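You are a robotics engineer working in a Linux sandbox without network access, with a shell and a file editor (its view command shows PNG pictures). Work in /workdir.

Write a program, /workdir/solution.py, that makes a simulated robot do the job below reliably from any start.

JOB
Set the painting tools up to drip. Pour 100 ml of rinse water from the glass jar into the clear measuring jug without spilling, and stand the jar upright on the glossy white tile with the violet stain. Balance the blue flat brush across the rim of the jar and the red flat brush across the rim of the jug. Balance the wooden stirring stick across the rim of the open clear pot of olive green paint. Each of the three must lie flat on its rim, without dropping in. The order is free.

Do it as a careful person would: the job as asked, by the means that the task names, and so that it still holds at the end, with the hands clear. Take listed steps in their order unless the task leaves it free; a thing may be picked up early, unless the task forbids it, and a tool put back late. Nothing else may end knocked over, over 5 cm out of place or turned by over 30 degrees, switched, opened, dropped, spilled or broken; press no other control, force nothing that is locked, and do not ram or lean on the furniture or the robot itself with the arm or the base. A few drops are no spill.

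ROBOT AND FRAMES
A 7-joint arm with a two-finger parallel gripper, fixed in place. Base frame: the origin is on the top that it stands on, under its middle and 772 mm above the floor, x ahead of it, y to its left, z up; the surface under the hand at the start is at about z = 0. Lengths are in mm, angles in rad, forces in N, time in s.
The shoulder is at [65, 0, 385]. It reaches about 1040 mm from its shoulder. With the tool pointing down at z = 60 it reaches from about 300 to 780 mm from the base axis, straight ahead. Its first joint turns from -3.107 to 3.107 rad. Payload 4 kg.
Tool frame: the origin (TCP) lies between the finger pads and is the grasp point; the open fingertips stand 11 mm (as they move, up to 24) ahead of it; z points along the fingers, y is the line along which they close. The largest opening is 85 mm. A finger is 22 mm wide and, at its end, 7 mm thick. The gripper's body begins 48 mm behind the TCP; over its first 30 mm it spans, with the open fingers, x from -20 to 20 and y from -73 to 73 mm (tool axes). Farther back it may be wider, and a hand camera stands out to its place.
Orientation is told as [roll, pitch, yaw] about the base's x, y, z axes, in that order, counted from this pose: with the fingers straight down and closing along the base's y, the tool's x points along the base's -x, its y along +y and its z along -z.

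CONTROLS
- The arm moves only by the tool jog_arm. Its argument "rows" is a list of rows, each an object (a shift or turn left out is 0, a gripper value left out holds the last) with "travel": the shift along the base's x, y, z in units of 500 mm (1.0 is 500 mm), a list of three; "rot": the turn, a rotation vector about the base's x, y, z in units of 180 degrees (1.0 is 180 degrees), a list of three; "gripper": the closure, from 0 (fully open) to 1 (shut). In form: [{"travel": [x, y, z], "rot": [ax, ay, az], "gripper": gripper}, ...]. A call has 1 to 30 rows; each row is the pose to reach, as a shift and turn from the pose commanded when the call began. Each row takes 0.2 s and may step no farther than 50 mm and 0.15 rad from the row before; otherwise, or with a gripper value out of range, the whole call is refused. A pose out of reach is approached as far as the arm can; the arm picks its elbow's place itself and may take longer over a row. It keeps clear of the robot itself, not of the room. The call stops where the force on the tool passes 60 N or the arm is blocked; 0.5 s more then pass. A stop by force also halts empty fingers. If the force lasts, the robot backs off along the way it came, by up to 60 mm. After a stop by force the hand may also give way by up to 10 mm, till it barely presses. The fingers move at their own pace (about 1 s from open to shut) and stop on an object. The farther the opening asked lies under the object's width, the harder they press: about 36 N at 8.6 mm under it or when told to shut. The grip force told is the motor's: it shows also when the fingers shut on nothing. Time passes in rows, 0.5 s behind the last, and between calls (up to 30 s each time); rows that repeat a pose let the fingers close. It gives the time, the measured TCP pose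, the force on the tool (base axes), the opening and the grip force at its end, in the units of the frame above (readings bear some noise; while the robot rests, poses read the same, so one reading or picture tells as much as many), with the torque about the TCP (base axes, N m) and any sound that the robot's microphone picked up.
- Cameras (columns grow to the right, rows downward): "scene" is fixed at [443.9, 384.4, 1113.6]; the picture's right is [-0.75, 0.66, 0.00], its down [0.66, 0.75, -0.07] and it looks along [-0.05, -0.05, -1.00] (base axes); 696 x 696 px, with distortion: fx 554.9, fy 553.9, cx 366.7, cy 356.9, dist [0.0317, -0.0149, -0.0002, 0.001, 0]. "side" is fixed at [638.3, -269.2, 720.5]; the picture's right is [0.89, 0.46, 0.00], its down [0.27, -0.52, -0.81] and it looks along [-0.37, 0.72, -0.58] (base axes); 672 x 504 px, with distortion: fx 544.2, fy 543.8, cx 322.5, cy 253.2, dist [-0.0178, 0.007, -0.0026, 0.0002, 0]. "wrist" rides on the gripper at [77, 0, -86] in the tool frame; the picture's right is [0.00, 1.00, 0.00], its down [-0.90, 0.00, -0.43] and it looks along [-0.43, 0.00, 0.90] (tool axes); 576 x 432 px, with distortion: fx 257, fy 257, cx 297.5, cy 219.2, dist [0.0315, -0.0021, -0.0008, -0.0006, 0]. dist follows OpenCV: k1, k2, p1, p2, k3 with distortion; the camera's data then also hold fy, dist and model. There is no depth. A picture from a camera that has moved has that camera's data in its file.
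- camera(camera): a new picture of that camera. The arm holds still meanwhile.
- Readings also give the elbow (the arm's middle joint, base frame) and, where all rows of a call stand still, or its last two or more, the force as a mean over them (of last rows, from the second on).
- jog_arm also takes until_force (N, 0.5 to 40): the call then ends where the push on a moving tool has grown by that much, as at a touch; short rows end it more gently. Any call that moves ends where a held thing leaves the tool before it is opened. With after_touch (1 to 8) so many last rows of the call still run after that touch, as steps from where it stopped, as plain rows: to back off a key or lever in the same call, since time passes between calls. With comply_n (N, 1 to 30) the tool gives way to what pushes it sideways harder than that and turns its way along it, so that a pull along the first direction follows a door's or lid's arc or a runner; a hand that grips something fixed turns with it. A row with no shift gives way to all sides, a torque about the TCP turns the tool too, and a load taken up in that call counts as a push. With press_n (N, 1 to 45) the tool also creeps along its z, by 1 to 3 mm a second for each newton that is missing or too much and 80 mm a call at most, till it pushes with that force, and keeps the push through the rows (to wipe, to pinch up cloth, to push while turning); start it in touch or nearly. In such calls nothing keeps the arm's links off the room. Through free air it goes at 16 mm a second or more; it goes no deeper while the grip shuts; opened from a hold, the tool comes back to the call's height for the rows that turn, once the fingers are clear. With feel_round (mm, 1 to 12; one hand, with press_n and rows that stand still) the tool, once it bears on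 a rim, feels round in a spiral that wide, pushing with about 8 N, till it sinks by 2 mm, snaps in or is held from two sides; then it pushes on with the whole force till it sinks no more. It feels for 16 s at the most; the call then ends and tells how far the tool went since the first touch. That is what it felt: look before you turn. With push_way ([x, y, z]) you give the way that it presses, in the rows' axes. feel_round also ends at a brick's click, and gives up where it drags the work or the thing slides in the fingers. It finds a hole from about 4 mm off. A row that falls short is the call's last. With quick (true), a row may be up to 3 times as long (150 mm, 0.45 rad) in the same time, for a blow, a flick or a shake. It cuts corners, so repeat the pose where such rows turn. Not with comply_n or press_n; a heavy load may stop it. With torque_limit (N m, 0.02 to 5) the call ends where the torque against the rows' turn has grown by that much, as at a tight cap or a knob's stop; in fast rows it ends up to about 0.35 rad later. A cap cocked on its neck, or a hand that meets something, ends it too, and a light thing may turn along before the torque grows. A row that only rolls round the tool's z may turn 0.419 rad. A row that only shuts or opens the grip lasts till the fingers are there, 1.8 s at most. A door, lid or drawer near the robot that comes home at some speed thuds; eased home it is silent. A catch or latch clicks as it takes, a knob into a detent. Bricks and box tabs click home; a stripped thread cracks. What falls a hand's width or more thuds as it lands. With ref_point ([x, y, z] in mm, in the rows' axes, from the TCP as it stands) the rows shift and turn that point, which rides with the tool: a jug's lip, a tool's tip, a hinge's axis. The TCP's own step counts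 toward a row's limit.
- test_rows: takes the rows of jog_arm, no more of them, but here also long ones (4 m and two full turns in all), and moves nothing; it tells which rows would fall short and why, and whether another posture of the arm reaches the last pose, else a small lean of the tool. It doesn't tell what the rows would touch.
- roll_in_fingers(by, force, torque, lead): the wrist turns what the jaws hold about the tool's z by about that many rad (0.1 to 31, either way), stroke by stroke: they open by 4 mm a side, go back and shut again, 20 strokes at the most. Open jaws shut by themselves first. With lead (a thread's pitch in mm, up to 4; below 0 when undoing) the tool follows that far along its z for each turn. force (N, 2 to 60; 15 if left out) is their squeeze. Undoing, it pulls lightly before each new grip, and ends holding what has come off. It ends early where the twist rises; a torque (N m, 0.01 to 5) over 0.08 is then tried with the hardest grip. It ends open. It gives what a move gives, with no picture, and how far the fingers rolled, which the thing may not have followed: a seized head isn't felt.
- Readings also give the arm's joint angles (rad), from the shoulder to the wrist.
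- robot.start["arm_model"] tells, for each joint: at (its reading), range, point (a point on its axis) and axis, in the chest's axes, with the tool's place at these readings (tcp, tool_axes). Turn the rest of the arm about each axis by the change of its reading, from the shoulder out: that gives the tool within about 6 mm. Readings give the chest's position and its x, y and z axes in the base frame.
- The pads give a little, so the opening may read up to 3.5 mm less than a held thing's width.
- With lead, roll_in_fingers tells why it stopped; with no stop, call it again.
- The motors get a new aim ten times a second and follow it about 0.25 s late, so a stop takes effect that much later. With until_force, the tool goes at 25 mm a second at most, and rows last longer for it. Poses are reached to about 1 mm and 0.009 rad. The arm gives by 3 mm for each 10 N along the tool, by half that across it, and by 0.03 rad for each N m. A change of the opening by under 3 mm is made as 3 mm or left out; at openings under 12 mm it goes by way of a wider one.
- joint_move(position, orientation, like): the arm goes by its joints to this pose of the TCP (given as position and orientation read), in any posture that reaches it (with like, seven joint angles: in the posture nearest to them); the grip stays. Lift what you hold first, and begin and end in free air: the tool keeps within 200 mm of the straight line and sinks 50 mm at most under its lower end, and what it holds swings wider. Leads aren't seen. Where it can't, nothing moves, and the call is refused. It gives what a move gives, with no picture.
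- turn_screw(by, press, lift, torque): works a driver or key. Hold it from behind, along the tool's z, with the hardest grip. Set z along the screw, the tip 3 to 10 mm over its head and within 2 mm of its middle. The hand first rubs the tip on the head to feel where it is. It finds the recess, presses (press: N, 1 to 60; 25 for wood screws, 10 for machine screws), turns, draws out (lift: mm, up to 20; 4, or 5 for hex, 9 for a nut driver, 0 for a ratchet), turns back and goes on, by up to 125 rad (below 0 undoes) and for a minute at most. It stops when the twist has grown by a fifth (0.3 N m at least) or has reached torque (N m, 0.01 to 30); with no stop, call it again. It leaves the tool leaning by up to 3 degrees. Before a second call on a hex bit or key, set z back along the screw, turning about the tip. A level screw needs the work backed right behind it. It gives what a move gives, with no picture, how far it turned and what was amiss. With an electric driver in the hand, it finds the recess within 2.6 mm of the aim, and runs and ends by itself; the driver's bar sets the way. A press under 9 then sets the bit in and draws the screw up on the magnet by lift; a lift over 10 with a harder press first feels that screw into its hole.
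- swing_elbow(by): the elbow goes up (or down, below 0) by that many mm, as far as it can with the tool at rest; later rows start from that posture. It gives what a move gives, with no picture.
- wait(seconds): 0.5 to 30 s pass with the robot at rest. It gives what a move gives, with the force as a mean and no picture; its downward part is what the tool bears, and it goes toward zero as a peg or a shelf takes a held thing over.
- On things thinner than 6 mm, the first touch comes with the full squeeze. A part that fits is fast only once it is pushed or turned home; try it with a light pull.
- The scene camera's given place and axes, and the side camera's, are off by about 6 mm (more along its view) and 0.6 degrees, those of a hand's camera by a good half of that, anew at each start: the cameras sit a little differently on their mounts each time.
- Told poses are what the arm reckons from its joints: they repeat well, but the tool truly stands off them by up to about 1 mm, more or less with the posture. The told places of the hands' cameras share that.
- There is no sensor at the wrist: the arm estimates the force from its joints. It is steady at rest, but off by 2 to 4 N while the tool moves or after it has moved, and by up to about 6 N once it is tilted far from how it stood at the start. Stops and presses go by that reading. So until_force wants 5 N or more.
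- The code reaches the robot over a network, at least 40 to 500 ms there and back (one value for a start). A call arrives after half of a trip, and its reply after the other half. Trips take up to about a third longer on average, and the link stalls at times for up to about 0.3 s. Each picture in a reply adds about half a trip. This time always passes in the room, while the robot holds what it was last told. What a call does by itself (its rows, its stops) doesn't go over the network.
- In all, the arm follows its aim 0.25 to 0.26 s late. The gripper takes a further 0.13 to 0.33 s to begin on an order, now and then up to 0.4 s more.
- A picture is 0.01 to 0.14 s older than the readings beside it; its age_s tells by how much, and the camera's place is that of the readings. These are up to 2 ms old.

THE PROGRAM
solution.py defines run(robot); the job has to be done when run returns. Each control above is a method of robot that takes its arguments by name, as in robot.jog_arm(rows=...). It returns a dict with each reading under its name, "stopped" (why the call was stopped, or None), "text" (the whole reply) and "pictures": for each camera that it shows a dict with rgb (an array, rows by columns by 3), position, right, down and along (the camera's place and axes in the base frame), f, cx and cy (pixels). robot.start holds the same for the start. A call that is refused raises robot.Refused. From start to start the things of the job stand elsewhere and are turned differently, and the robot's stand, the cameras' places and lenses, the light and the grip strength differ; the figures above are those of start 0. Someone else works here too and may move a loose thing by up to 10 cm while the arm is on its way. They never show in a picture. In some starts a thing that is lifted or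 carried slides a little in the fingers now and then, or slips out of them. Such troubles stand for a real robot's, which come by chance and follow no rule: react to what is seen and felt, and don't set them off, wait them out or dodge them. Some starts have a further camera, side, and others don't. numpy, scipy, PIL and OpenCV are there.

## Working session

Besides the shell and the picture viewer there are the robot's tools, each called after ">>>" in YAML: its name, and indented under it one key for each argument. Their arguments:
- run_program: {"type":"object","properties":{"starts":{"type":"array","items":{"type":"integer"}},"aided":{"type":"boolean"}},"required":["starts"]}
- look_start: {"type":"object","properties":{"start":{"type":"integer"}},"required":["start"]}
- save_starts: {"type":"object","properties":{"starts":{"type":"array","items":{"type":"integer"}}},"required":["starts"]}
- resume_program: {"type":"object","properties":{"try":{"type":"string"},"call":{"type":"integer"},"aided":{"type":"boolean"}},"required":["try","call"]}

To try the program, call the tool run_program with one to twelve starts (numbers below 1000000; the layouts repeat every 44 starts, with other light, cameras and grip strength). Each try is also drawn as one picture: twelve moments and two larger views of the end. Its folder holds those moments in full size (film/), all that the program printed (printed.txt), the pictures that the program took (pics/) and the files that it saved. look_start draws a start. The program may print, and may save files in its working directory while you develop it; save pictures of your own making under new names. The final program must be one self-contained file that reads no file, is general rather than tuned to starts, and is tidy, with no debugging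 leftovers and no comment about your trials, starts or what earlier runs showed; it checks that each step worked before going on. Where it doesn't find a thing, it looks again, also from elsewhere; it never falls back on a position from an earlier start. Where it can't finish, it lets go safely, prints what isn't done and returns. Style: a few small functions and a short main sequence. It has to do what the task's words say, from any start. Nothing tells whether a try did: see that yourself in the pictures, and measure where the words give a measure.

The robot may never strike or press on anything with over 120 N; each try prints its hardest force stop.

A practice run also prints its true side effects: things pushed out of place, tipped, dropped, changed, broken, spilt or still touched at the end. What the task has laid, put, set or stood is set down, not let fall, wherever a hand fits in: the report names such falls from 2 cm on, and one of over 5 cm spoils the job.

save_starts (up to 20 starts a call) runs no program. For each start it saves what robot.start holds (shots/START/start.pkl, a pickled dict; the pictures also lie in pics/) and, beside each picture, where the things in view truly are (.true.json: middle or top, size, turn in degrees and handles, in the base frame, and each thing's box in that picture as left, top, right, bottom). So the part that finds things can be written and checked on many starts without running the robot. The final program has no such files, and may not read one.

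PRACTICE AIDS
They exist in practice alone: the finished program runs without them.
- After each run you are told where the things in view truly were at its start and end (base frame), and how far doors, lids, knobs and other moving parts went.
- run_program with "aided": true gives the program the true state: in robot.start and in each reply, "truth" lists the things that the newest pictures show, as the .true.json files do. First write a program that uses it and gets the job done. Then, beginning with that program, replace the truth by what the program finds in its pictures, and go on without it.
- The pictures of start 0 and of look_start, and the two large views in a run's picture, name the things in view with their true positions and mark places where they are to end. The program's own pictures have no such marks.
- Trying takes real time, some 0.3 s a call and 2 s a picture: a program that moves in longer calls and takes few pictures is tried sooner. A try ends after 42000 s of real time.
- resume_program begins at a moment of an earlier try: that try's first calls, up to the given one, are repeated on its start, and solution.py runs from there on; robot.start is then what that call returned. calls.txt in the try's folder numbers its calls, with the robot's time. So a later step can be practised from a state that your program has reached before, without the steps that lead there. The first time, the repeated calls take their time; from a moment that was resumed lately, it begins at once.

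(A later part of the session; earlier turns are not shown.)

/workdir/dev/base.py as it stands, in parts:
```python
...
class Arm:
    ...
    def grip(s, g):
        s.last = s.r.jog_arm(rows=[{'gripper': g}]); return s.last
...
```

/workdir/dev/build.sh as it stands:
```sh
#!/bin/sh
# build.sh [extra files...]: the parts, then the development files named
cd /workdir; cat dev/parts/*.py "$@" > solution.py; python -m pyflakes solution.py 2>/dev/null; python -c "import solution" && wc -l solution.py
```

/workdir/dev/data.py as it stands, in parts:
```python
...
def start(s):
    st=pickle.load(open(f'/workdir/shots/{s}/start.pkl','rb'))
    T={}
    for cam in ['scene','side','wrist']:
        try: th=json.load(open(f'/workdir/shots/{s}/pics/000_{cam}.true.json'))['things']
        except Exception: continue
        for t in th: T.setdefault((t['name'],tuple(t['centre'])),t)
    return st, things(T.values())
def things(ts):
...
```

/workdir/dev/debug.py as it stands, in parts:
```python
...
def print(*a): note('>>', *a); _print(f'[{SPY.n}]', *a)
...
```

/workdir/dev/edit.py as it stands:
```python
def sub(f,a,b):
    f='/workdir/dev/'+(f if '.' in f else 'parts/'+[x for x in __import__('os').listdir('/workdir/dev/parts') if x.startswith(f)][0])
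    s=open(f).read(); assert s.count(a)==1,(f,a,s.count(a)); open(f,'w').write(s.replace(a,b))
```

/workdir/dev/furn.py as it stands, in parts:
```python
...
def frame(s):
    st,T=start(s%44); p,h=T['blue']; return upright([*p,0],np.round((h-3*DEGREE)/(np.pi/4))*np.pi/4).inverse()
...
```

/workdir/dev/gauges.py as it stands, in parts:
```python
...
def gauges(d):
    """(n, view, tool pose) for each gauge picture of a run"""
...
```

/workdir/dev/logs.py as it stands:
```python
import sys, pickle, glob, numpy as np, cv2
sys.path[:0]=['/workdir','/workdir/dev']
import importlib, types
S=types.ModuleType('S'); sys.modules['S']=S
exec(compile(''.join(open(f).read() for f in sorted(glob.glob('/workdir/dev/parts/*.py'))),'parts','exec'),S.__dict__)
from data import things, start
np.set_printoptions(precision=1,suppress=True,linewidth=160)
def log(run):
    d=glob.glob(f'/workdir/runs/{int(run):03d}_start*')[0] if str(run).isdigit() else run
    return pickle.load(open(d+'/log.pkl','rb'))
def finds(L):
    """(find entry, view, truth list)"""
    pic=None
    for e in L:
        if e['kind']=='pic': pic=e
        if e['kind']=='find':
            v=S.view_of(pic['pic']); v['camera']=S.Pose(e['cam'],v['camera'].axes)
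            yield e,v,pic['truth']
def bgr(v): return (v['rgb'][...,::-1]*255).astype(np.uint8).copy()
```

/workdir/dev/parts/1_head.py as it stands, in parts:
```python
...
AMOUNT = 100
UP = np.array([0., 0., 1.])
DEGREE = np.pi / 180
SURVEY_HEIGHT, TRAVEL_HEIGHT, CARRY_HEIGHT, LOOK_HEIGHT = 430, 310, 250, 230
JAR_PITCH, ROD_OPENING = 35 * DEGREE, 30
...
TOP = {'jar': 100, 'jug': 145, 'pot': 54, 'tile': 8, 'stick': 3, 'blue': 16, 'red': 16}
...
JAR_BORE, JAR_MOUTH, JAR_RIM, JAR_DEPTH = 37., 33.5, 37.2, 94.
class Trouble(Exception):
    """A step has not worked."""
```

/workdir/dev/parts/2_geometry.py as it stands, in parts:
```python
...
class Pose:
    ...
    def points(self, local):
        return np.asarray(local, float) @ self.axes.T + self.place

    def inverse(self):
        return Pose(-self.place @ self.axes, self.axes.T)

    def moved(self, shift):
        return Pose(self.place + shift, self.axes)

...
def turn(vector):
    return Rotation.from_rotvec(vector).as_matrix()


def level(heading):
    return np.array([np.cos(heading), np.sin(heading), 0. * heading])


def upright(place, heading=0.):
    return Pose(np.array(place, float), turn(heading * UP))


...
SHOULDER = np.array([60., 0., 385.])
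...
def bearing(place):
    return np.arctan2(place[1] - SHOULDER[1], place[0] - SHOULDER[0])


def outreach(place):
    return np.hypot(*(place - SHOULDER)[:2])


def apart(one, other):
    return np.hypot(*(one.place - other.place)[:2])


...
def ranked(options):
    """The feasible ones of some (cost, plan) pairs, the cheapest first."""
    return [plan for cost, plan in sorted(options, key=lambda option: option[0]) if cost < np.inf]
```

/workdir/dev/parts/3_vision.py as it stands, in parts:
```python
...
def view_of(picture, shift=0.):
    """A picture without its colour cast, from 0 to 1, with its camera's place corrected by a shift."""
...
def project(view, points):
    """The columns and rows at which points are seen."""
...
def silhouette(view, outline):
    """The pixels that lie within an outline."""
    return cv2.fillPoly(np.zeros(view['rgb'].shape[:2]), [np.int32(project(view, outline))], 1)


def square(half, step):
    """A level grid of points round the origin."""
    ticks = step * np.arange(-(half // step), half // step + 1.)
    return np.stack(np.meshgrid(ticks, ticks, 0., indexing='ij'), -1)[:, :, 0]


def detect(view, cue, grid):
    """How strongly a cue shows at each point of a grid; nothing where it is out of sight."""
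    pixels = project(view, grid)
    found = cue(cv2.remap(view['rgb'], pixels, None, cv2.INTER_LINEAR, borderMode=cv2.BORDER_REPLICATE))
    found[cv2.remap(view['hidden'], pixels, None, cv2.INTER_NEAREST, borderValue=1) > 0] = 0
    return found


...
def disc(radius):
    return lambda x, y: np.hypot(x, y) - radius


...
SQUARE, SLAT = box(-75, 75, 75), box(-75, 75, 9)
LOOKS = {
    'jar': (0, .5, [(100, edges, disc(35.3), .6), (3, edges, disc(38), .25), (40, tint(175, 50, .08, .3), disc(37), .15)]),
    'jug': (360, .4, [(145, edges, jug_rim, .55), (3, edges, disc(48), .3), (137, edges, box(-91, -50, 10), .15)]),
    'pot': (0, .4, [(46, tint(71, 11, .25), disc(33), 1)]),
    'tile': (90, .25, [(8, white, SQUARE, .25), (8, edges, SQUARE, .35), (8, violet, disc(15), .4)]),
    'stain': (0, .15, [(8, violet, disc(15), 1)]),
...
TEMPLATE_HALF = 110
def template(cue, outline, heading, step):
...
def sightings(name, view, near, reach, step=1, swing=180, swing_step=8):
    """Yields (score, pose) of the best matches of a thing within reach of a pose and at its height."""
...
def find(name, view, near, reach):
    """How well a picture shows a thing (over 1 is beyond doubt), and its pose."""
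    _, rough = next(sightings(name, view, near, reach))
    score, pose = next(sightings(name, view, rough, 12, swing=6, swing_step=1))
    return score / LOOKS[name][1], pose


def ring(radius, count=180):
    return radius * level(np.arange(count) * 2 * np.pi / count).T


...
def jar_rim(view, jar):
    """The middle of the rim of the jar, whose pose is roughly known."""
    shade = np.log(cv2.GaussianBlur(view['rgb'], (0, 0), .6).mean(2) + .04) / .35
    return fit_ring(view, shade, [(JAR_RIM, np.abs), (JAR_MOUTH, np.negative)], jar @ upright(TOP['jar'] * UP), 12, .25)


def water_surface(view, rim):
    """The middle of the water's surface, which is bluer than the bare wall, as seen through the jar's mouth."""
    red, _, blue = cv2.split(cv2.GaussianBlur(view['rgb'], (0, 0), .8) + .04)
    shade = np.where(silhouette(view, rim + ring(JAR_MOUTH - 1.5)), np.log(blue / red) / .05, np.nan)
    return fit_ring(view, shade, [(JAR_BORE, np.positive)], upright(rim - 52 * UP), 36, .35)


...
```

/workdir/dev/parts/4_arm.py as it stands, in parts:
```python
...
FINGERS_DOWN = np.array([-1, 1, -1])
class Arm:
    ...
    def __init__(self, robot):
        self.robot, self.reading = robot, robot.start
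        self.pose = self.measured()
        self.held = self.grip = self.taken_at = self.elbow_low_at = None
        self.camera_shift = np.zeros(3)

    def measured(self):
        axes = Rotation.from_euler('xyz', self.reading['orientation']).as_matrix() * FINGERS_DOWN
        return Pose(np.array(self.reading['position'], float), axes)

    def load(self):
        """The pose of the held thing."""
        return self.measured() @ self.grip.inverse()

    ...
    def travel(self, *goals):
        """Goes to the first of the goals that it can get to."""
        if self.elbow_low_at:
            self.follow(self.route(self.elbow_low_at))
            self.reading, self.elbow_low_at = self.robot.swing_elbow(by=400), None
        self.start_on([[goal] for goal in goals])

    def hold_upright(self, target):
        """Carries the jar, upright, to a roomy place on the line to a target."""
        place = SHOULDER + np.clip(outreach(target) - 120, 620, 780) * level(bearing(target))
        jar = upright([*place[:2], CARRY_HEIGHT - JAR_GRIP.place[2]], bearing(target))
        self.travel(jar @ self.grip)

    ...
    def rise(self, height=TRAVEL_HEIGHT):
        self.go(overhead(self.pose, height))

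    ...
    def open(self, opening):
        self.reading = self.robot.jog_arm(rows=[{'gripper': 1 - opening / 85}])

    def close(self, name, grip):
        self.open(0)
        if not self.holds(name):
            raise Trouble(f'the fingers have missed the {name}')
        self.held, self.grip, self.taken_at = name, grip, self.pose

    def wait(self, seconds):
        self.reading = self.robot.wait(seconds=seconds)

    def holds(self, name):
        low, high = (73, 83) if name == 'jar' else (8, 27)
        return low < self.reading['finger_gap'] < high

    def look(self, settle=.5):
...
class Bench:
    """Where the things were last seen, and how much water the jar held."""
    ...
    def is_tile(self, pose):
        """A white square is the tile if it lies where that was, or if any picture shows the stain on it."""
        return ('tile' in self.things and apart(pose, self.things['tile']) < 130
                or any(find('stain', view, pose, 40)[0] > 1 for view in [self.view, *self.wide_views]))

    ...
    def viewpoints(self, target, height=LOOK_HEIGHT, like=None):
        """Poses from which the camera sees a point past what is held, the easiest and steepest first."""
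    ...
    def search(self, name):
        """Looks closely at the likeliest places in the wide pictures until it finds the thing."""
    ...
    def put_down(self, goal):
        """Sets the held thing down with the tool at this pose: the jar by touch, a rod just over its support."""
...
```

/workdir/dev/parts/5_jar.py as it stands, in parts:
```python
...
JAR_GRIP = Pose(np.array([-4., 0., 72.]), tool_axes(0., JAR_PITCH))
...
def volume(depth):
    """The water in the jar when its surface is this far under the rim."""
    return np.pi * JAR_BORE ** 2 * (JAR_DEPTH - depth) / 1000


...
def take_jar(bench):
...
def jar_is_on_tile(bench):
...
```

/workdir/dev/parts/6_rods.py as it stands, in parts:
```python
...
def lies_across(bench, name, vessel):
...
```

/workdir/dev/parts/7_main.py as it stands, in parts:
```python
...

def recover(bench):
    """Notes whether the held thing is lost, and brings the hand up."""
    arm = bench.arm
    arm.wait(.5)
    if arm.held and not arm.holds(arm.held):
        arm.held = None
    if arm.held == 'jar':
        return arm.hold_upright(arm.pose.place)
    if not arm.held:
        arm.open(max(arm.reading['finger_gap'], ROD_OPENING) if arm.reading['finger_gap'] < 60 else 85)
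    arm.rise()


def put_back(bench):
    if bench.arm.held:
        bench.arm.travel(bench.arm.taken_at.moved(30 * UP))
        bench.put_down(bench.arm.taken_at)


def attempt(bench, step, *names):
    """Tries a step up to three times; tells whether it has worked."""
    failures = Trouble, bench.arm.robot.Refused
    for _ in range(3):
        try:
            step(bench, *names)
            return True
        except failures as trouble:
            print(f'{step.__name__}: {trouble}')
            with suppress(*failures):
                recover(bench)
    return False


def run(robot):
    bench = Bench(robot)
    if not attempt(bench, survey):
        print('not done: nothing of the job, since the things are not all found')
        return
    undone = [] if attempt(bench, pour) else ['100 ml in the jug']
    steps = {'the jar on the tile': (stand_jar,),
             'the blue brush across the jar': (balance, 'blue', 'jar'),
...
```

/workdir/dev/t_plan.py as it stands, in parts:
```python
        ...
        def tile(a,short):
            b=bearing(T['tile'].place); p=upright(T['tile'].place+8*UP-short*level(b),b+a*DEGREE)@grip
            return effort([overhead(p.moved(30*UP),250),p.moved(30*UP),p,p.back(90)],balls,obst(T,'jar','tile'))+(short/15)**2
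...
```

View /tmp/a.png

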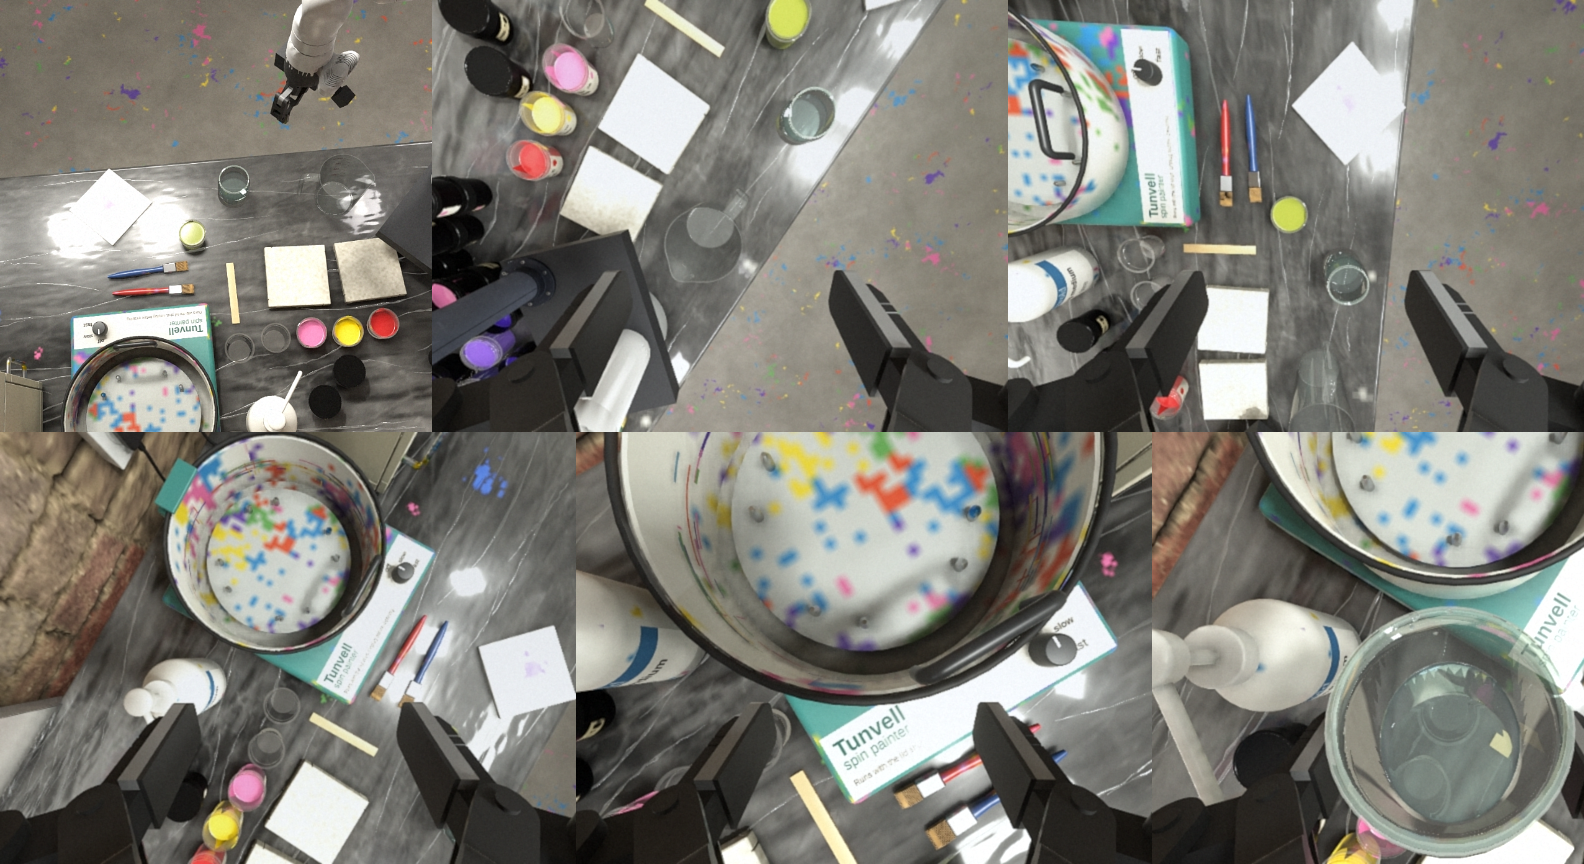

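View /tmp/b.png

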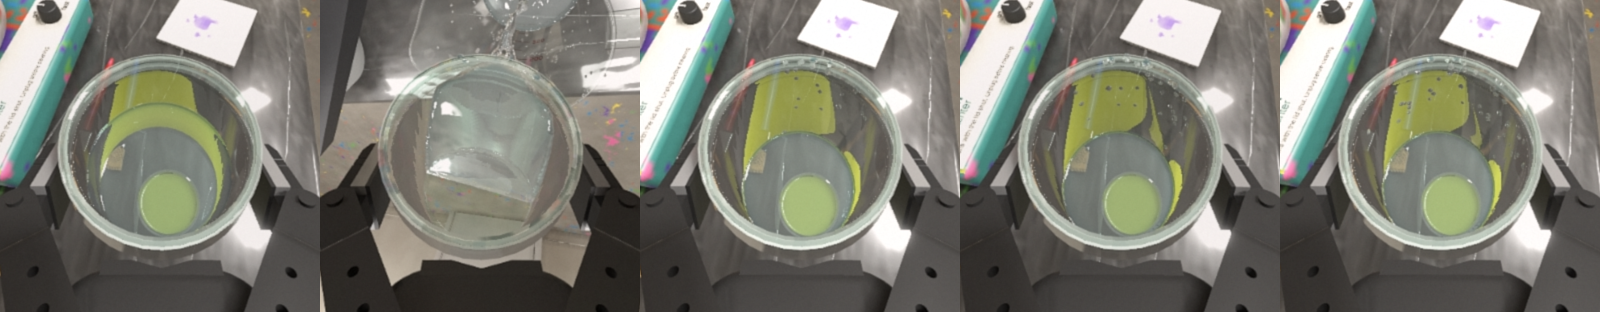

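```bash
cd /workdir/dev; cat > t_tile.py <<'E'
from logs import *
from S import *
import re
def parts(view,pose):
    grid=pose.points(square(TEMPLATE_HALF,1))+8*UP
    return [float((np.float32(detect(view,cue,grid))*template(cue,o,0.,1)).sum()) for _,cue,o,_ in LOOKS['tile'][2]]
if __name__=='__main__':
  out=[]
  for d in sys.argv[2:]:
    s=int(d.split('start')[1]); L=log(d); true=start(s%44)[1]['tile'][0]; pic=None
    for e in L:
        if e['kind']=='pic': pic=e
        if e['kind']=='find' and e['name']=='tile' and e['who'] in('sight',):
            v=view_of(pic['pic']); v['camera']=Pose(e['cam'],v['camera'].axes); p=upright(*e['got'])
            out.append((s,pic['n'],e['reach'],np.hypot(*(p.place[:2]-true))<25,e['score'],parts(v,p)))
  pickle.dump(out,open(sys.argv[1],'wb'))
E
timeout 550 python t_tile.py /tmp/tile.pkl /workdir/runs/01[678]_start*; python - <<'E'
import pickle,numpy as np
O=pickle.load(open('/tmp/tile.pkl','rb'))
for title,sel in (('true survey',lambda o:o[3] and o[2]<100),('true later',lambda o:o[3] and o[2]>100)):
    R=np.array([o[5] for o in O if sel(o)]); print(title,len(R)); print(np.percentile(R,[0,5,25,50,100],axis=0).round(2))
for o in O:
    if not o[3]: print(o[:3],round(float(o[4]),2),np.round(o[5],2))
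E
```

```text
true survey 37
[[0.43 0.4  0.15]
 [0.44 0.48 0.34]
 [0.51 0.66 0.4 ]
 [0.57 0.73 0.44]
 [0.77 0.87 0.76]]
true later 105
[[ 0.28  0.4  -0.1 ]
 [ 0.32  0.51 -0.  ]
 [ 0.37  0.6   0.  ]
 [ 0.45  0.69  0.  ]
 [ 0.82  0.87  0.78]]
(94, 57, 60) 1.38 [0.68 0.51 0.  ]
(94, 62, 60) 1.28 [0.65 0.46 0.  ]
(159, 69, 60) 1.46 [0.71 0.55 0.  ]
(159, 75, 60) 1.35 [0.65 0.52 0.  ]
(167, 67, 60) 1.52 [0.73 0.56 0.  ]
(167, 73, 60) 1.58 [0.73 0.6  0.  ]
(193, 68, 60) 1.29 [0.66 0.46 0.  ]
(193, 73, 60) 1.16 [0.53 0.46 0.  ]
(193, 79, 60) 1.41 [0.68 0.53 0.  ]
(193, 85, 60) 1.29 [0.63 0.49 0.  ]
(193, 91, 25) 1.72 [0.24 0.19 0.76]
(193, 96, 60) 1.43 [0.16 0.1  0.71]
(193, 136, 130) 1.64 [0.17 0.14 0.79]
(193, 150, 130) 1.47 [0.15 0.05 0.78]
(193, 164, 130) 1.58 [0.13 0.14 0.78]
```

```bash
cd /workdir/dev; cat > mk_gauge.py <<'E'
from logs import *
from S import *
import re
out=[]
for d in sorted(glob.glob('/workdir/runs/01[5678]_start*')):
    L=log(d); tr=open(d+'/trace.txt').read()
    shift=np.array(re.search(r'calibrate \[(.*)\]',tr)[1].split(),float)
    G={int(n):float(w) for n,w in re.findall(r'\[(\d+) \d+s\] gauge water (\S+)',tr)}; k=0
    for i,e in enumerate(L):
        if e['kind']=='pic' and e['n'] in G and k<3:
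            r=L[i-1]['r']; tool=Pose(np.array(r['position']),Rotation.from_euler('xyz',r['orientation']).as_matrix()*FINGERS_DOWN)
            v=view_of(e['pic'],tool.axes@shift); rim=jar_rim(v,tool@JAR_GRIP.inverse())
            out.append(dict(run=d[-12:],k=k,water=G[e['n']],pic=e['pic'],shift=tool.axes@shift,rim=rim)); k+=1
pickle.dump(out,open('/tmp/gauges.pkl','wb')); print(len(out)); print([round(o['water']) for o in out if o['k']==0]); print([round(o['water']) for o in out if o['k']==1])
E
timeout 550 python mk_gauge.py
```

```text
103
[220, 217, 220, 216, 219, 217, 220, 218, 218, 219, 219, 219, 219, 220, 219, 219, 219, 218, 219, 221, 221, 220, 218, 215, 216, 221, 218, 219, 218, 219, 218, 220, 222, 218, 222, 222, 219, 217, 219, 217, 220, 221, 219, 220, 217, 219, 53, 218]
[120, 118, 120, 114, 125, 120, 124, 117, 121, 126, 121, 120, 118, 122, 120, 126, 120, 121, 120, 127, 125, 126, 120, 117, 114, 124, 116, 125, 120, 120, 119, 124, 126, 118, 125, 126, 120, 115, 116, 115, 120, 119, 121, 119, 117, 121, -4, 120]
```

```bash
cd /workdir/dev; cat > t_tile2.py <<'E'
from logs import *
from S import *
LOOKS['tile']=(90,.35,[(8,white,SQUARE,.25),(8,edges,SQUARE,.6),(8,violet,disc(15),.15)])
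for d in sys.argv[1:]:
    s=int(d.split('start')[1]); L=log(d); true=start(s%44)[1]['tile'][0]
    V=[view_of(e['pic']) for e in [e for e in L if e['kind']=='pic'][:3]]
    c=V[0]['camera']; m=c.place-c.axes[:,2]*c.place[2]/c.axes[2,2]; mid=upright(m,bearing(m))
    import furn; F=furn.frame(s)
    M=sorted([(float(sc)/.35,p) for v in V for sc,p in islice(sightings('tile',v,mid,650,2),4)],key=lambda x:-x[0]); seq=[]
    while M and len(seq)<4:
        sc,p=M[0]; M=[x for x in M if apart(x[1],p)>60]; q=F.points(p.place)
        kind='T' if np.hypot(*(p.place[:2]-true))<30 else 'c' if abs(q[1]+48)<35 and (abs(q[0]-363)<35 or abs(q[0]-543)<35) else f'?{q[0]:.0f},{q[1]:.0f}'
        seq.append(f'{kind} {sc:.2f}/{sum(find("tile",v,p,15)[0]>1 for v in V)}')
    print(s,*seq,sep=' | ',flush=True)
E
(timeout 560 python t_tile2.py /workdir/runs/016_start* /workdir/runs/018_start1[789]* > /tmp/t1.txt & timeout 560 python t_tile2.py /workdir/runs/017_start* /workdir/runs/018_start2* > /tmp/t2.txt; wait); cat /tmp/t1.txt /tmp/t2.txt
```

```text
110 | c 1.95/3 | T 1.84/2 | c 1.52/2 | ?-131,-207 1.18/1
112 | T 2.64/2 | c 1.97/2 | c 1.23/1 | ?262,-51 1.10/0
114 | c 2.33/3 | T 2.13/2 | c 2.05/3 | ?471,-452 1.08/0
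119 | T 2.48/2 | c 2.37/3 | c 1.73/3 | ?-99,-220 1.05/0
121 | T 2.38/2 | c 1.80/3 | c 1.79/3 | ?264,-34 1.10/0
123 | c 2.45/2 | T 2.01/3 | c 1.80/2 | ?-147,-185 1.10/0
124 | c 2.44/3 | T 2.04/2 | c 2.00/2 | ?233,-388 1.07/0
89 | c 2.03/3 | c 1.84/2 | T 1.75/3 | ?280,-380 1.11/1
91 | T 2.37/3 | c 2.12/3 | c 1.95/3 | ?7,-314 1.00/0
94 | c 2.10/3 | T 1.66/2 | c 1.47/2 | ?-113,-166 0.98/0
95 | T 2.44/3 | c 2.41/3 | c 1.99/2 | ?-511,42 1.07/0
96 | T 2.38/3 | c 2.14/2 | c 1.92/3 | ?-1,-401 1.14/0
177 | c 2.41/3 | T 1.92/3 | c 1.76/2 | ?-154,-223 1.01/0
178 | c 2.17/3 | c 1.94/2 | T 1.58/2 | ?275,-37 1.16/0
183 | c 2.27/2 | T 1.97/3 | c 1.68/3 | ?235,-412 1.23/1
188 | c 2.44/3 | T 2.40/2 | c 1.87/3 | ?253,-405 1.02/0
193 | c 2.11/3 | c 1.93/3 | T 1.29/2 | ?249,-47 0.96/0
196 | T 2.42/3 | c 2.21/3 | c 1.92/2 | ?216,-425 1.13/1
198 | T 2.21/2 | c 1.67/3 | c 1.51/2 | ?279,-401 1.15/1
133 | c 2.13/3 | T 2.02/3 | c 1.73/2 | ?-150,-416 1.19/1
139 | c 2.37/2 | T 1.98/3 | c 1.77/3 | ?-10,-303 1.08/0
140 | T 2.52/3 | c 2.28/3 | c 2.18/2 | ?244,-381 1.17/1
145 | T 2.70/2 | c 2.21/3 | c 2.15/2 | ?864,194 0.97/0
152 | c 2.44/2 | T 2.40/3 | c 1.94/2 | ?240,-406 1.06/0
154 | c 2.46/2 | T 1.98/2 | ?35,-216 1.16/1 | ?266,-34 1.11/0
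159 | c 2.56/3 | T 1.94/2 | c 1.55/3 | ?75,-156 0.87/0
161 | T 2.74/1 | c 2.24/2 | c 1.64/3 | ?247,-420 1.01/0
163 | T 2.13/2 | c 2.05/3 | c 1.61/3 | ?230,-446 1.14/1
167 | c 2.53/2 | T 1.95/2 | c 1.85/2 | ?-2,-324 0.89/0
168 | c 2.42/3 | c 1.86/3 | T 1.73/2 | ?291,-410 1.14/1
169 | T 2.57/2 | c 2.34/3 | c 1.56/3 | ?-129,-191 1.18/1
200 | c 2.40/3 | T 1.78/1 | c 1.41/3 | ?277,-396 1.06/0
210 | T 1.93/1 | c 1.85/3 | c 1.84/3 | ?275,-408 1.11/0
211 | c 2.30/2 | T 2.27/3 | c 1.91/2 | ?-362,15 1.24/1
215 | T 2.70/2 | c 2.11/3 | c 1.68/3 | ?-111,-207 1.07/0
218 | c 2.47/2 | T 2.24/2 | c 1.71/3 | ?265,-47 1.04/0
```

```bash
cd /workdir/dev; cat > t_g4.py <<'E'
from logs import *
from S import *
G=pickle.load(open('/tmp/gauges.pkl','rb'))
def profile(view,rim,shade,rating=np.positive):
    half=1.2*np.linalg.norm(rim-52*UP-view['camera'].place)/view['f']
    def sh(m,r):
        px=project(view,m[...,None,:]+ring(r)); return map_coordinates(shade,[px[...,1],px[...,0]],order=1,mode='nearest')
    D=np.arange(16,92,.5); out=[]
    for d in D:
        m=rim-d*UP+square(2,1).reshape(-1,3)
        out.append(np.tanh(np.nan_to_num(rating(sh(m,JAR_BORE-half)-sh(m,JAR_BORE+half)),nan=.3)).mean(-1).max())
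    return volume(D),np.array(out)
if __name__=='__main__':
  rows=[]
  for g in G:
    if g['run'].endswith('215') and g['k']: continue
    v=view_of(g['pic'],g['shift']); red,_,blue=cv2.split(cv2.GaussianBlur(v['rgb'],(0,0),.8)+.04)
    shade=np.where(silhouette(v,g['rim']+ring(JAR_MOUTH-1.5)),np.log(blue/red)/.05,np.nan)
    W,P=profile(v,g['rim'],shade); true=219 if g['k']==0 else g['water']
    t=abs(W-true)<12; rows.append((P[t].max()-P[~t].max(),P[t].max(),W[t][P[t].argmax()],P[~t].max(),W[~t][P[~t].argmax()],g['run'],g['k']))
  for r in sorted(rows)[:14]: print('margin %.2f true %.2f at %.0f false %.2f at %.0f'%r[:5],*r[5:])
  print(np.percentile([r[0] for r in rows],[10,50,90]).round(2).tolist(),np.percentile([r[1] for r in rows],[0,10,50,90]).round(2).tolist())
E
timeout 500 python t_g4.py
```

```text
margin -0.27 true 0.45 at 217 false 0.72 at 56 018_start215 0
margin 0.02 true 0.55 at 224 false 0.53 at 232 /016_start91 0
margin 0.02 true 0.55 at 120 false 0.53 at 129 /016_start96 1
margin 0.02 true 0.53 at 116 false 0.51 at 127 017_start133 1
margin 0.03 true 0.50 at 123 false 0.48 at 138 017_start169 1
margin 0.03 true 0.53 at 118 false 0.50 at 138 /015_start10 1
margin 0.03 true 0.55 at 123 false 0.51 at 129 /015_start18 2
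margin 0.03 true 0.65 at 118 false 0.62 at 129 /015_start23 1
margin 0.03 true 0.58 at 125 false 0.55 at 133 016_start123 1
margin 0.04 true 0.56 at 112 false 0.52 at 129 018_start183 1
margin 0.04 true 0.53 at 224 false 0.50 at 232 /015_start18 0
margin 0.04 true 0.56 at 123 false 0.52 at 112 /015_start22 1
margin 0.04 true 0.59 at 116 false 0.56 at 101 /015_start13 1
margin 0.04 true 0.55 at 213 false 0.52 at 206 017_start133 0
[0.04, 0.06, 0.11] [0.45, 0.54, 0.58, 0.64]
```

```bash
cd /workdir; grep -n "stick" runs/018_start200/trace.txt | grep -v genexpr | cut -c1-170; grep -A1 -B1 "lower" runs/018_start200/trace.txt | sed -n '8,14p' | cut -c1-150; cd dev; python - <<'E'
import pickle,numpy as np
O=pickle.load(open('/tmp/tile.pkl','rb')); w=np.array([.25,.6,.15])
for title,sel in (('true survey',lambda o:o[3] and o[2]<100),('true later',lambda o:o[3] and o[2]>100)):
    print(title,np.sort([w@o[5] for o in O if sel(o)])[:6].round(2))
from logs import *
from S import *
LOOKS['tile']=(90,.4,[(8,white,SQUARE,.25),(8,edges,SQUARE,.6),(8,violet,disc(15),.15)])
L=log('/workdir/runs/018_start193')
for e,v,_ in finds(L):
    if e['name']=='tile' and e['who']=='sight' and e['got'][0][1]>800: s,p=find('tile',v,upright(*e['near']),min(e['reach'],60)); print(round(s,2),p.place)
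L=log('/workdir/runs/018_start200'); P=[e for e in L if e['kind']=='pic' and 185<e['n']<=225]; print([e['n'] for e in P])
cv2.imwrite('/tmp/b.png',np.hstack([e['pic']['rgb'][:,100:500,::-1] for e in P[-4:]]))
E
```

```text
20:[51 112s] find stick 1.61 sight 60 [270.3 494.5   0. ] h135 off 9
69:[193 325s] find stick 1.58 sight 130 [270.3 494.5   0. ] h135 off 0
70:[196 329s] enter stick -> [270.3 494.5  23.5] az135 pitch90 roll0 q[ 1.1  0.9 -0.2  1.5  0.2  0.8  1. ]
71:[199 331s] find stick 0.86 in_place 110 [271.3 401.5   0. ] h132 off 93
72:[205 338s] find stick 1.25 sight 130 [272.3 403.5   0. ] h133 off 91
73:[208 341s] enter stick -> [272.3 403.5  23.5] az133 pitch90 roll0 q[ 1.   0.8 -0.2  1.8  0.2  0.6  1.1]
74:[211 343s] find stick 1.49 in_place 110 [273.3 401.5   0. ] h133 off 2
77:>> balance: the fingers have missed the stick
78:[224 358s] find stick 1.66 sight 130 [272.3 403.5   0. ] h133 off 0
79:[227 362s] enter stick -> [272.3 403.5  23.5] az133 pitch90 roll0 q[ 1.   0.8 -0.2  1.8  0.2  0.6  1.1]
80:[230 364s] find stick 1.51 in_place 110 [272.3 402.5   0. ] h133 off 1
84:[235 373s] close stick gap 18.1 grip [ 0.4 -1.2 23.8] az-0 pitch90 roll0 q[ 1.   1.  -0.1  1.8  0.2  0.4  1. ]
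89:[259 407s] find stick 1.63 sight 40 [382.3 435.5  54. ] h135 off 1
107:[324 508s] find stick 1.64 sight 40 [382.3 435.5  54. ] h135 off 0
--
[174 299s] find jar 0.39 in_place 110 [717.  677.6   8. ] h44 off 33
[176 303s] lower touch False at 0.0 over goal, F [-2.0, 1.1, -0.5]
[184 312s] find blue 1.67 sight 40 [740.5 655.1 108. ] h-135 off 2
--
   [213] jog_arm stopped stopped in row 1: the force on the tool chang [273.2, 404.5, 33.3] [1.7, 0.7, 4.9]
[213 347s] lower touch True at 23.8 over goal, F [1.7, 0.7, 4.9]
true survey [0.47 0.5  0.53 0.54 0.55 0.57]
true later [0.33 0.37 0.38 0.38 0.39 0.4 ]
0.72 [270.8 828.6   0. ]
0.61 [331.8 885.6   0. ]
0.62 [287.8 849.6   0. ]
0.65 [330.8 858.6   0. ]
0.6 [283.8 846.6   0. ]
[186, 193, 199, 205, 211, 224]
```

View /tmp/b.png

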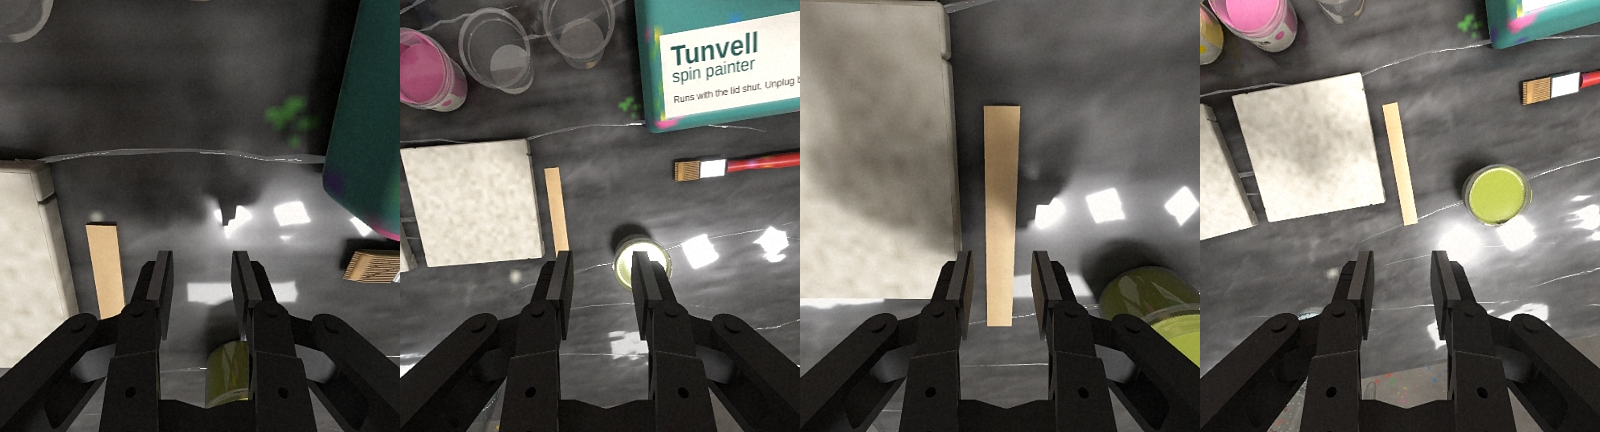

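```bash
cd /workdir/dev; python - <<'E'
from edit import sub
sub('3',"'tile': (90, .25, [(8, white, SQUARE, .25), (8, edges, SQUARE, .35), (8, violet, disc(15), .4)]),","'tile': (90, .4, [(8, white, SQUARE, .25), (8, edges, SQUARE, .6), (8, violet, disc(15), .15)]),")
sub('4',"""        places = ranked((-score, pose) for score, pose in matches if self.viewpoints(pose.place + TOP[name] * UP))
        for _ in range(4):""","""        places = ranked((-score - (name == 'tile' and self.is_tile(pose)), pose)
                        for score, pose in matches if self.viewpoints(pose.place + TOP[name] * UP))
        for _ in range(5):""")
sub('4','''    def hold_upright(self, target):
        """Carries the jar, upright, to a roomy place on the line to a target."""
        place = SHOULDER + np.clip(outreach(target) - 120, 620, 780) * level(bearing(target))
        jar = upright([*place[:2], CARRY_HEIGHT - JAR_GRIP.place[2]], bearing(target))
''','''    def hold_upright(self, target, aside=0):
        """Carries the jar, upright, to a roomy place on or beside the line to a target."""
        toward = bearing(target) + aside / 700
        place = SHOULDER + np.clip(outreach(target) - 120, 620, 780) * level(toward)
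        jar = upright([*place[:2], CARRY_HEIGHT - JAR_GRIP.place[2]], toward)
''')
sub('4',"(-14 if name == 'jar' else 1) * UP), 22 if name == 'jar' else 12)","(-40 if name == 'jar' else 1) * UP), 48 if name == 'jar' else 12)")
sub('5','''    """Measures the water in the held jar, and how the jar sits in the fingers."""
    arm = bench.arm
    for _ in range(4):
        arm.hold_upright(target)
        view, jar = arm.look(settle=1.5), arm.load()
        rim = jar_rim(view, jar)
        axis = rim - water_surface(view, rim)
        lean = np.cross(jar.axes[:, 2], axis / np.linalg.norm(axis))
        slid = np.linalg.norm(lean) > 1.5 * DEGREE
        axes = turn(lean * slid) @ jar.axes
        arm.grip = Pose(rim - TOP['jar'] * axes[:, 2], axes).inverse() @ arm.measured()
        bench.water = volume(np.linalg.norm(axis))
        if not slid:
            return
    raise Trouble('the jar does not sit still in the fingers')
''','''    """Measures the water over one background after another, until two readings agree."""
    readings = []
    for aside in (0, 100, -100, 50, -50, 150, -150):
        bench.arm.hold_upright(target, aside)
        water = read_level(bench.arm)
        agreeing = [other for other in readings if water and abs(other - water) < 7]
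        if agreeing:
            bench.water = np.mean([water, *agreeing])
            return
        readings += [water] if water else []
    raise Trouble('the readings of the water do not agree')
''')
sub('5','''def gauge(bench, target):''','''def read_level(arm):
    """Notes how the jar sits in the fingers; gives the water in it, if it is upright and clearly seen."""
    view, jar = arm.look(settle=1.5), arm.load()
    with suppress(Trouble):
        rim = jar_rim(view, jar)
        axis = rim - water_surface(view, rim)
        lean = np.cross(jar.axes[:, 2], axis / np.linalg.norm(axis))
        slid = np.linalg.norm(lean) > 1.5 * DEGREE
        axes = turn(lean * slid) @ jar.axes
        arm.grip = Pose(rim - TOP['jar'] * axes[:, 2], axes).inverse() @ arm.measured()
        return None if slid else volume(np.linalg.norm(axis))


def gauge(bench, target):''')
E
grep -n "def pour(bench" -A16 parts/5_jar.py; grep -n "def stand_jar" -A22 parts/5_jar.py
```

```text
128:def pour(bench):
129-    if not bench.arm.held:
130-        take_jar(bench)
131-    for _ in range(5):
132-        gauge(bench, bench.things['jug'].place)
133-        bench.water_before = bench.water_before or bench.water
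134-        missing = AMOUNT - (bench.water_before - bench.water)
135-        if missing < 5:
136-            print(f'poured {AMOUNT - missing:.0f} ml')
137-            return
138-        pour_once(bench, missing)
139-    raise Trouble('too little water has run out')
140-
141-
142-def jar_is_on_tile(bench):
143-    jar, tile = bench.things['jar'], bench.things['tile']
144-    if bench.arm.held or jar.place[2] < 4:
152:def stand_jar(bench):
153-    arm = bench.arm
154-
155-    def ways():
156-        tile = bench.things['tile']
157-        toward = bearing(tile.place)
158-        for heading, short in product(toward + HEADINGS, range(0, 29, 4)):
159-            goal = upright(tile.place + TOP['tile'] * UP - short * level(toward), heading) @ arm.grip
160-            yield (short / 15) ** 2 + overload(goal), [goal.moved(30 * UP).back(30), goal]
161-
162-    if jar_is_on_tile(bench):
163-        return
164-    if not arm.held:
165-        take_jar(bench)
166-        gauge(bench, bench.things['tile'].place)
167-    bench.put_down(bench.enter('tile', ways)[-1])
168-    if not jar_is_on_tile(bench):
169-        raise Trouble('the jar does not stand on the tile')
170-
171-
```

```bash
cd /workdir/dev; python - <<'E'
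from edit import sub
sub('5','''    """Notes how the jar sits in the fingers; gives the water in it, if it is upright and clearly seen."""''','''    """Notes how the jar sits in the fingers, and gives the water in it: nan unless it is upright and clearly seen."""''')
sub('5','''        return None if slid else volume(np.linalg.norm(axis))
''','''        if not slid:
            return volume(np.linalg.norm(axis))
    return np.nan
''')
sub('5','''    """Measures the water over one background after another, until two readings agree."""
    readings = []
''','''    """Measures the water over one background after another, until two believable readings agree."""
    readings, least = [], 0 if bench.water_before else AMOUNT
''')
sub('5','''        agreeing = [other for other in readings if water and abs(other - water) < 7]
        if agreeing:
''','''        agreeing = [other for other in readings if abs(other - water) < 7]
        if agreeing and water > least:
''')
sub('5',"        readings += [water] if water else []\n","        readings.append(water)\n")
sub('5','''    if not arm.held:
        take_jar(bench)
        gauge(bench, bench.things['tile'].place)
    bench.put_down''','''    if not arm.held:
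        take_jar(bench)
    bench.put_down''')
sub('4',"self.held = self.grip = self.taken_at = self.elbow_low_at = None","self.held = self.grip = self.taken_from = self.elbow_low_at = None")
sub('4',"self.held, self.grip, self.taken_at = name, grip, self.pose","self.held, self.grip, self.taken_from = name, grip, self.pose @ grip.inverse()")
s=open('parts/7_main.py').read()
s=s[:s.index('def recover')]+'''def recover(bench):
    """Notes whether the held thing is lost or has slid, and brings the hand up."""
    arm = bench.arm
    arm.wait(.5)
    if arm.held and not arm.holds(arm.held):
        arm.held = None
    if arm.held == 'jar':
        arm.hold_upright(arm.pose.place)
        read_level(arm)
        return
    if not arm.held:
        arm.open(max(arm.reading['finger_gap'], ROD_OPENING) if arm.reading['finger_gap'] < 60 else 85)
    arm.rise()


def put_back(bench):
    if bench.arm.held:
        goal = bench.arm.taken_from @ bench.arm.grip
        bench.arm.travel(goal.moved(30 * UP))
        bench.put_down(goal)


def attempt(bench, step, *names):
    """Tries a step up to four times, emptying the hand after every second failure; tells whether it has worked."""
    failures = Trouble, bench.arm.robot.Refused
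    for count in range(4):
        try:
            step(bench, *names)
            return True
        except failures as trouble:
            print(f'{step.__name__}: {trouble}')
        with suppress(*failures):
            recover(bench)
            if count % 2:
                put_back(bench)
    return False


def run(robot):
    bench = Bench(robot)
    if not attempt(bench, survey):
        print('not done: nothing of the job, since the things are not all found')
        return
    undone = [] if attempt(bench, pour) else ['100 ml in the jug']
    steps = {'the jar on the tile': (stand_jar,),
             'the blue brush across the jar': (balance, 'blue', 'jar'),
             'the stick across the pot': (balance, 'stick', 'pot'),
             'the red brush across the jug': (balance, 'red', 'jug')}
    # The second pass finds each step done, unless a later one has disturbed it.
    for goal, step in [*steps.items()] * 2:
        if goal not in undone and not attempt(bench, *step):
            undone.append(goal)
    attempt(bench, put_back)
    attempt(bench, recover)
    print('not done: ' + ', '.join(undone) if undone else 'done')
'''
open('parts/7_main.py','w').write(s)
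sub('6','''    arm = bench.arm
    if lies_across(bench, name, vessel):
        return
''','''    arm = bench.arm
    if arm.held not in (None, name):
        raise Trouble(f'the hand still holds the {arm.held}')
    if lies_across(bench, name, vessel):
        return
''')
sub('5','''    if jar_is_on_tile(bench):
        return
    if not arm.held:''','''    if arm.held not in (None, 'jar'):
        raise Trouble(f'the hand still holds the {arm.held}')
    if jar_is_on_tile(bench):
        return
    if not arm.held:''')
E
sed -n '/^def safe_tilt/,/^def calibrate/p' parts/5_jar.py | head -3; grep -n "self.water\|bench.water" parts/*.py
```

```text
def safe_tilt(water):
    return np.clip(tilt_for(water, STILL_HEAD) - 22 * DEGREE, 0, 30 * DEGREE)

parts/4_arm.py:158:        self.view = self.middle = self.water_before = None
parts/4_arm.py:159:        self.water = volume(0)
parts/4_arm.py:191:        pitches = JAR_PITCH + np.linspace(0, safe_tilt(self.water), 4) if held == 'jar' else np.arange(40, 80, 12) * DEGREE
parts/5_jar.py:62:    readings, least = [], 0 if bench.water_before else AMOUNT
parts/5_jar.py:68:            bench.water = np.mean([water, *agreeing])
parts/5_jar.py:114:    start = tilt_for(bench.water, STILL_HEAD) - 10 * DEGREE
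parts/5_jar.py:115:    end = tilt_for(bench.water - amount, np.interp(amount, (0, 30, 100), POUR_HEADS))
parts/5_jar.py:135:        bench.water_before = bench.water_before or bench.water
parts/5_jar.py:136:        missing = AMOUNT - (bench.water_before - bench.water)
```

```bash
cd /workdir; dev/build.sh dev/debug.py; awk 'length>125{print FILENAME": "FNR": "length}' dev/parts/*.py; cp -r dev/parts /tmp/parts_bak_5; python - <<'E'
import sys; sys.path.insert(0,'dev')
from logs import *
from S import *
# dry check of the candidate ranking on the pictures of 193
L=log('/workdir/runs/018_start193'); V=[view_of(e['pic']) for e in [e for e in L if e['kind']=='pic'][:3]]
class R:
    start=start(17)[0]
b=Bench(R); b.wide_views=V; b.view=V[2]
c=V[0]['camera']; m=c.place-c.axes[:,2]*c.place[2]/c.axes[2,2]; b.middle=upright(m,bearing(m))
b.arm.rise=lambda h:None
def insp(name,near,reach,looks,**k): print(name,near.place,reach,k); return False
b.inspect=insp
try: b.search('tile')
except Trouble as t: print(t)
E
python -c "
for l in (0,4,5,9,10,11,14,15,16,43): print(l+220,end=', ')"
```

```text
1059 solution.py
tile [691.8 558.6   0. ] 60 {}
tile [ 91.8 284.6   0. ] 60 {}
tile [219.8 410.6   0. ] 60 {}
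tile [289.8 478.6   0. ] 25 {'height': 430}
tile [341.8 678.6   0. ] 25 {'height': 430}
the tile is not found
220, 224, 225, 229, 230, 231, 234, 235, 236, 263, 
```

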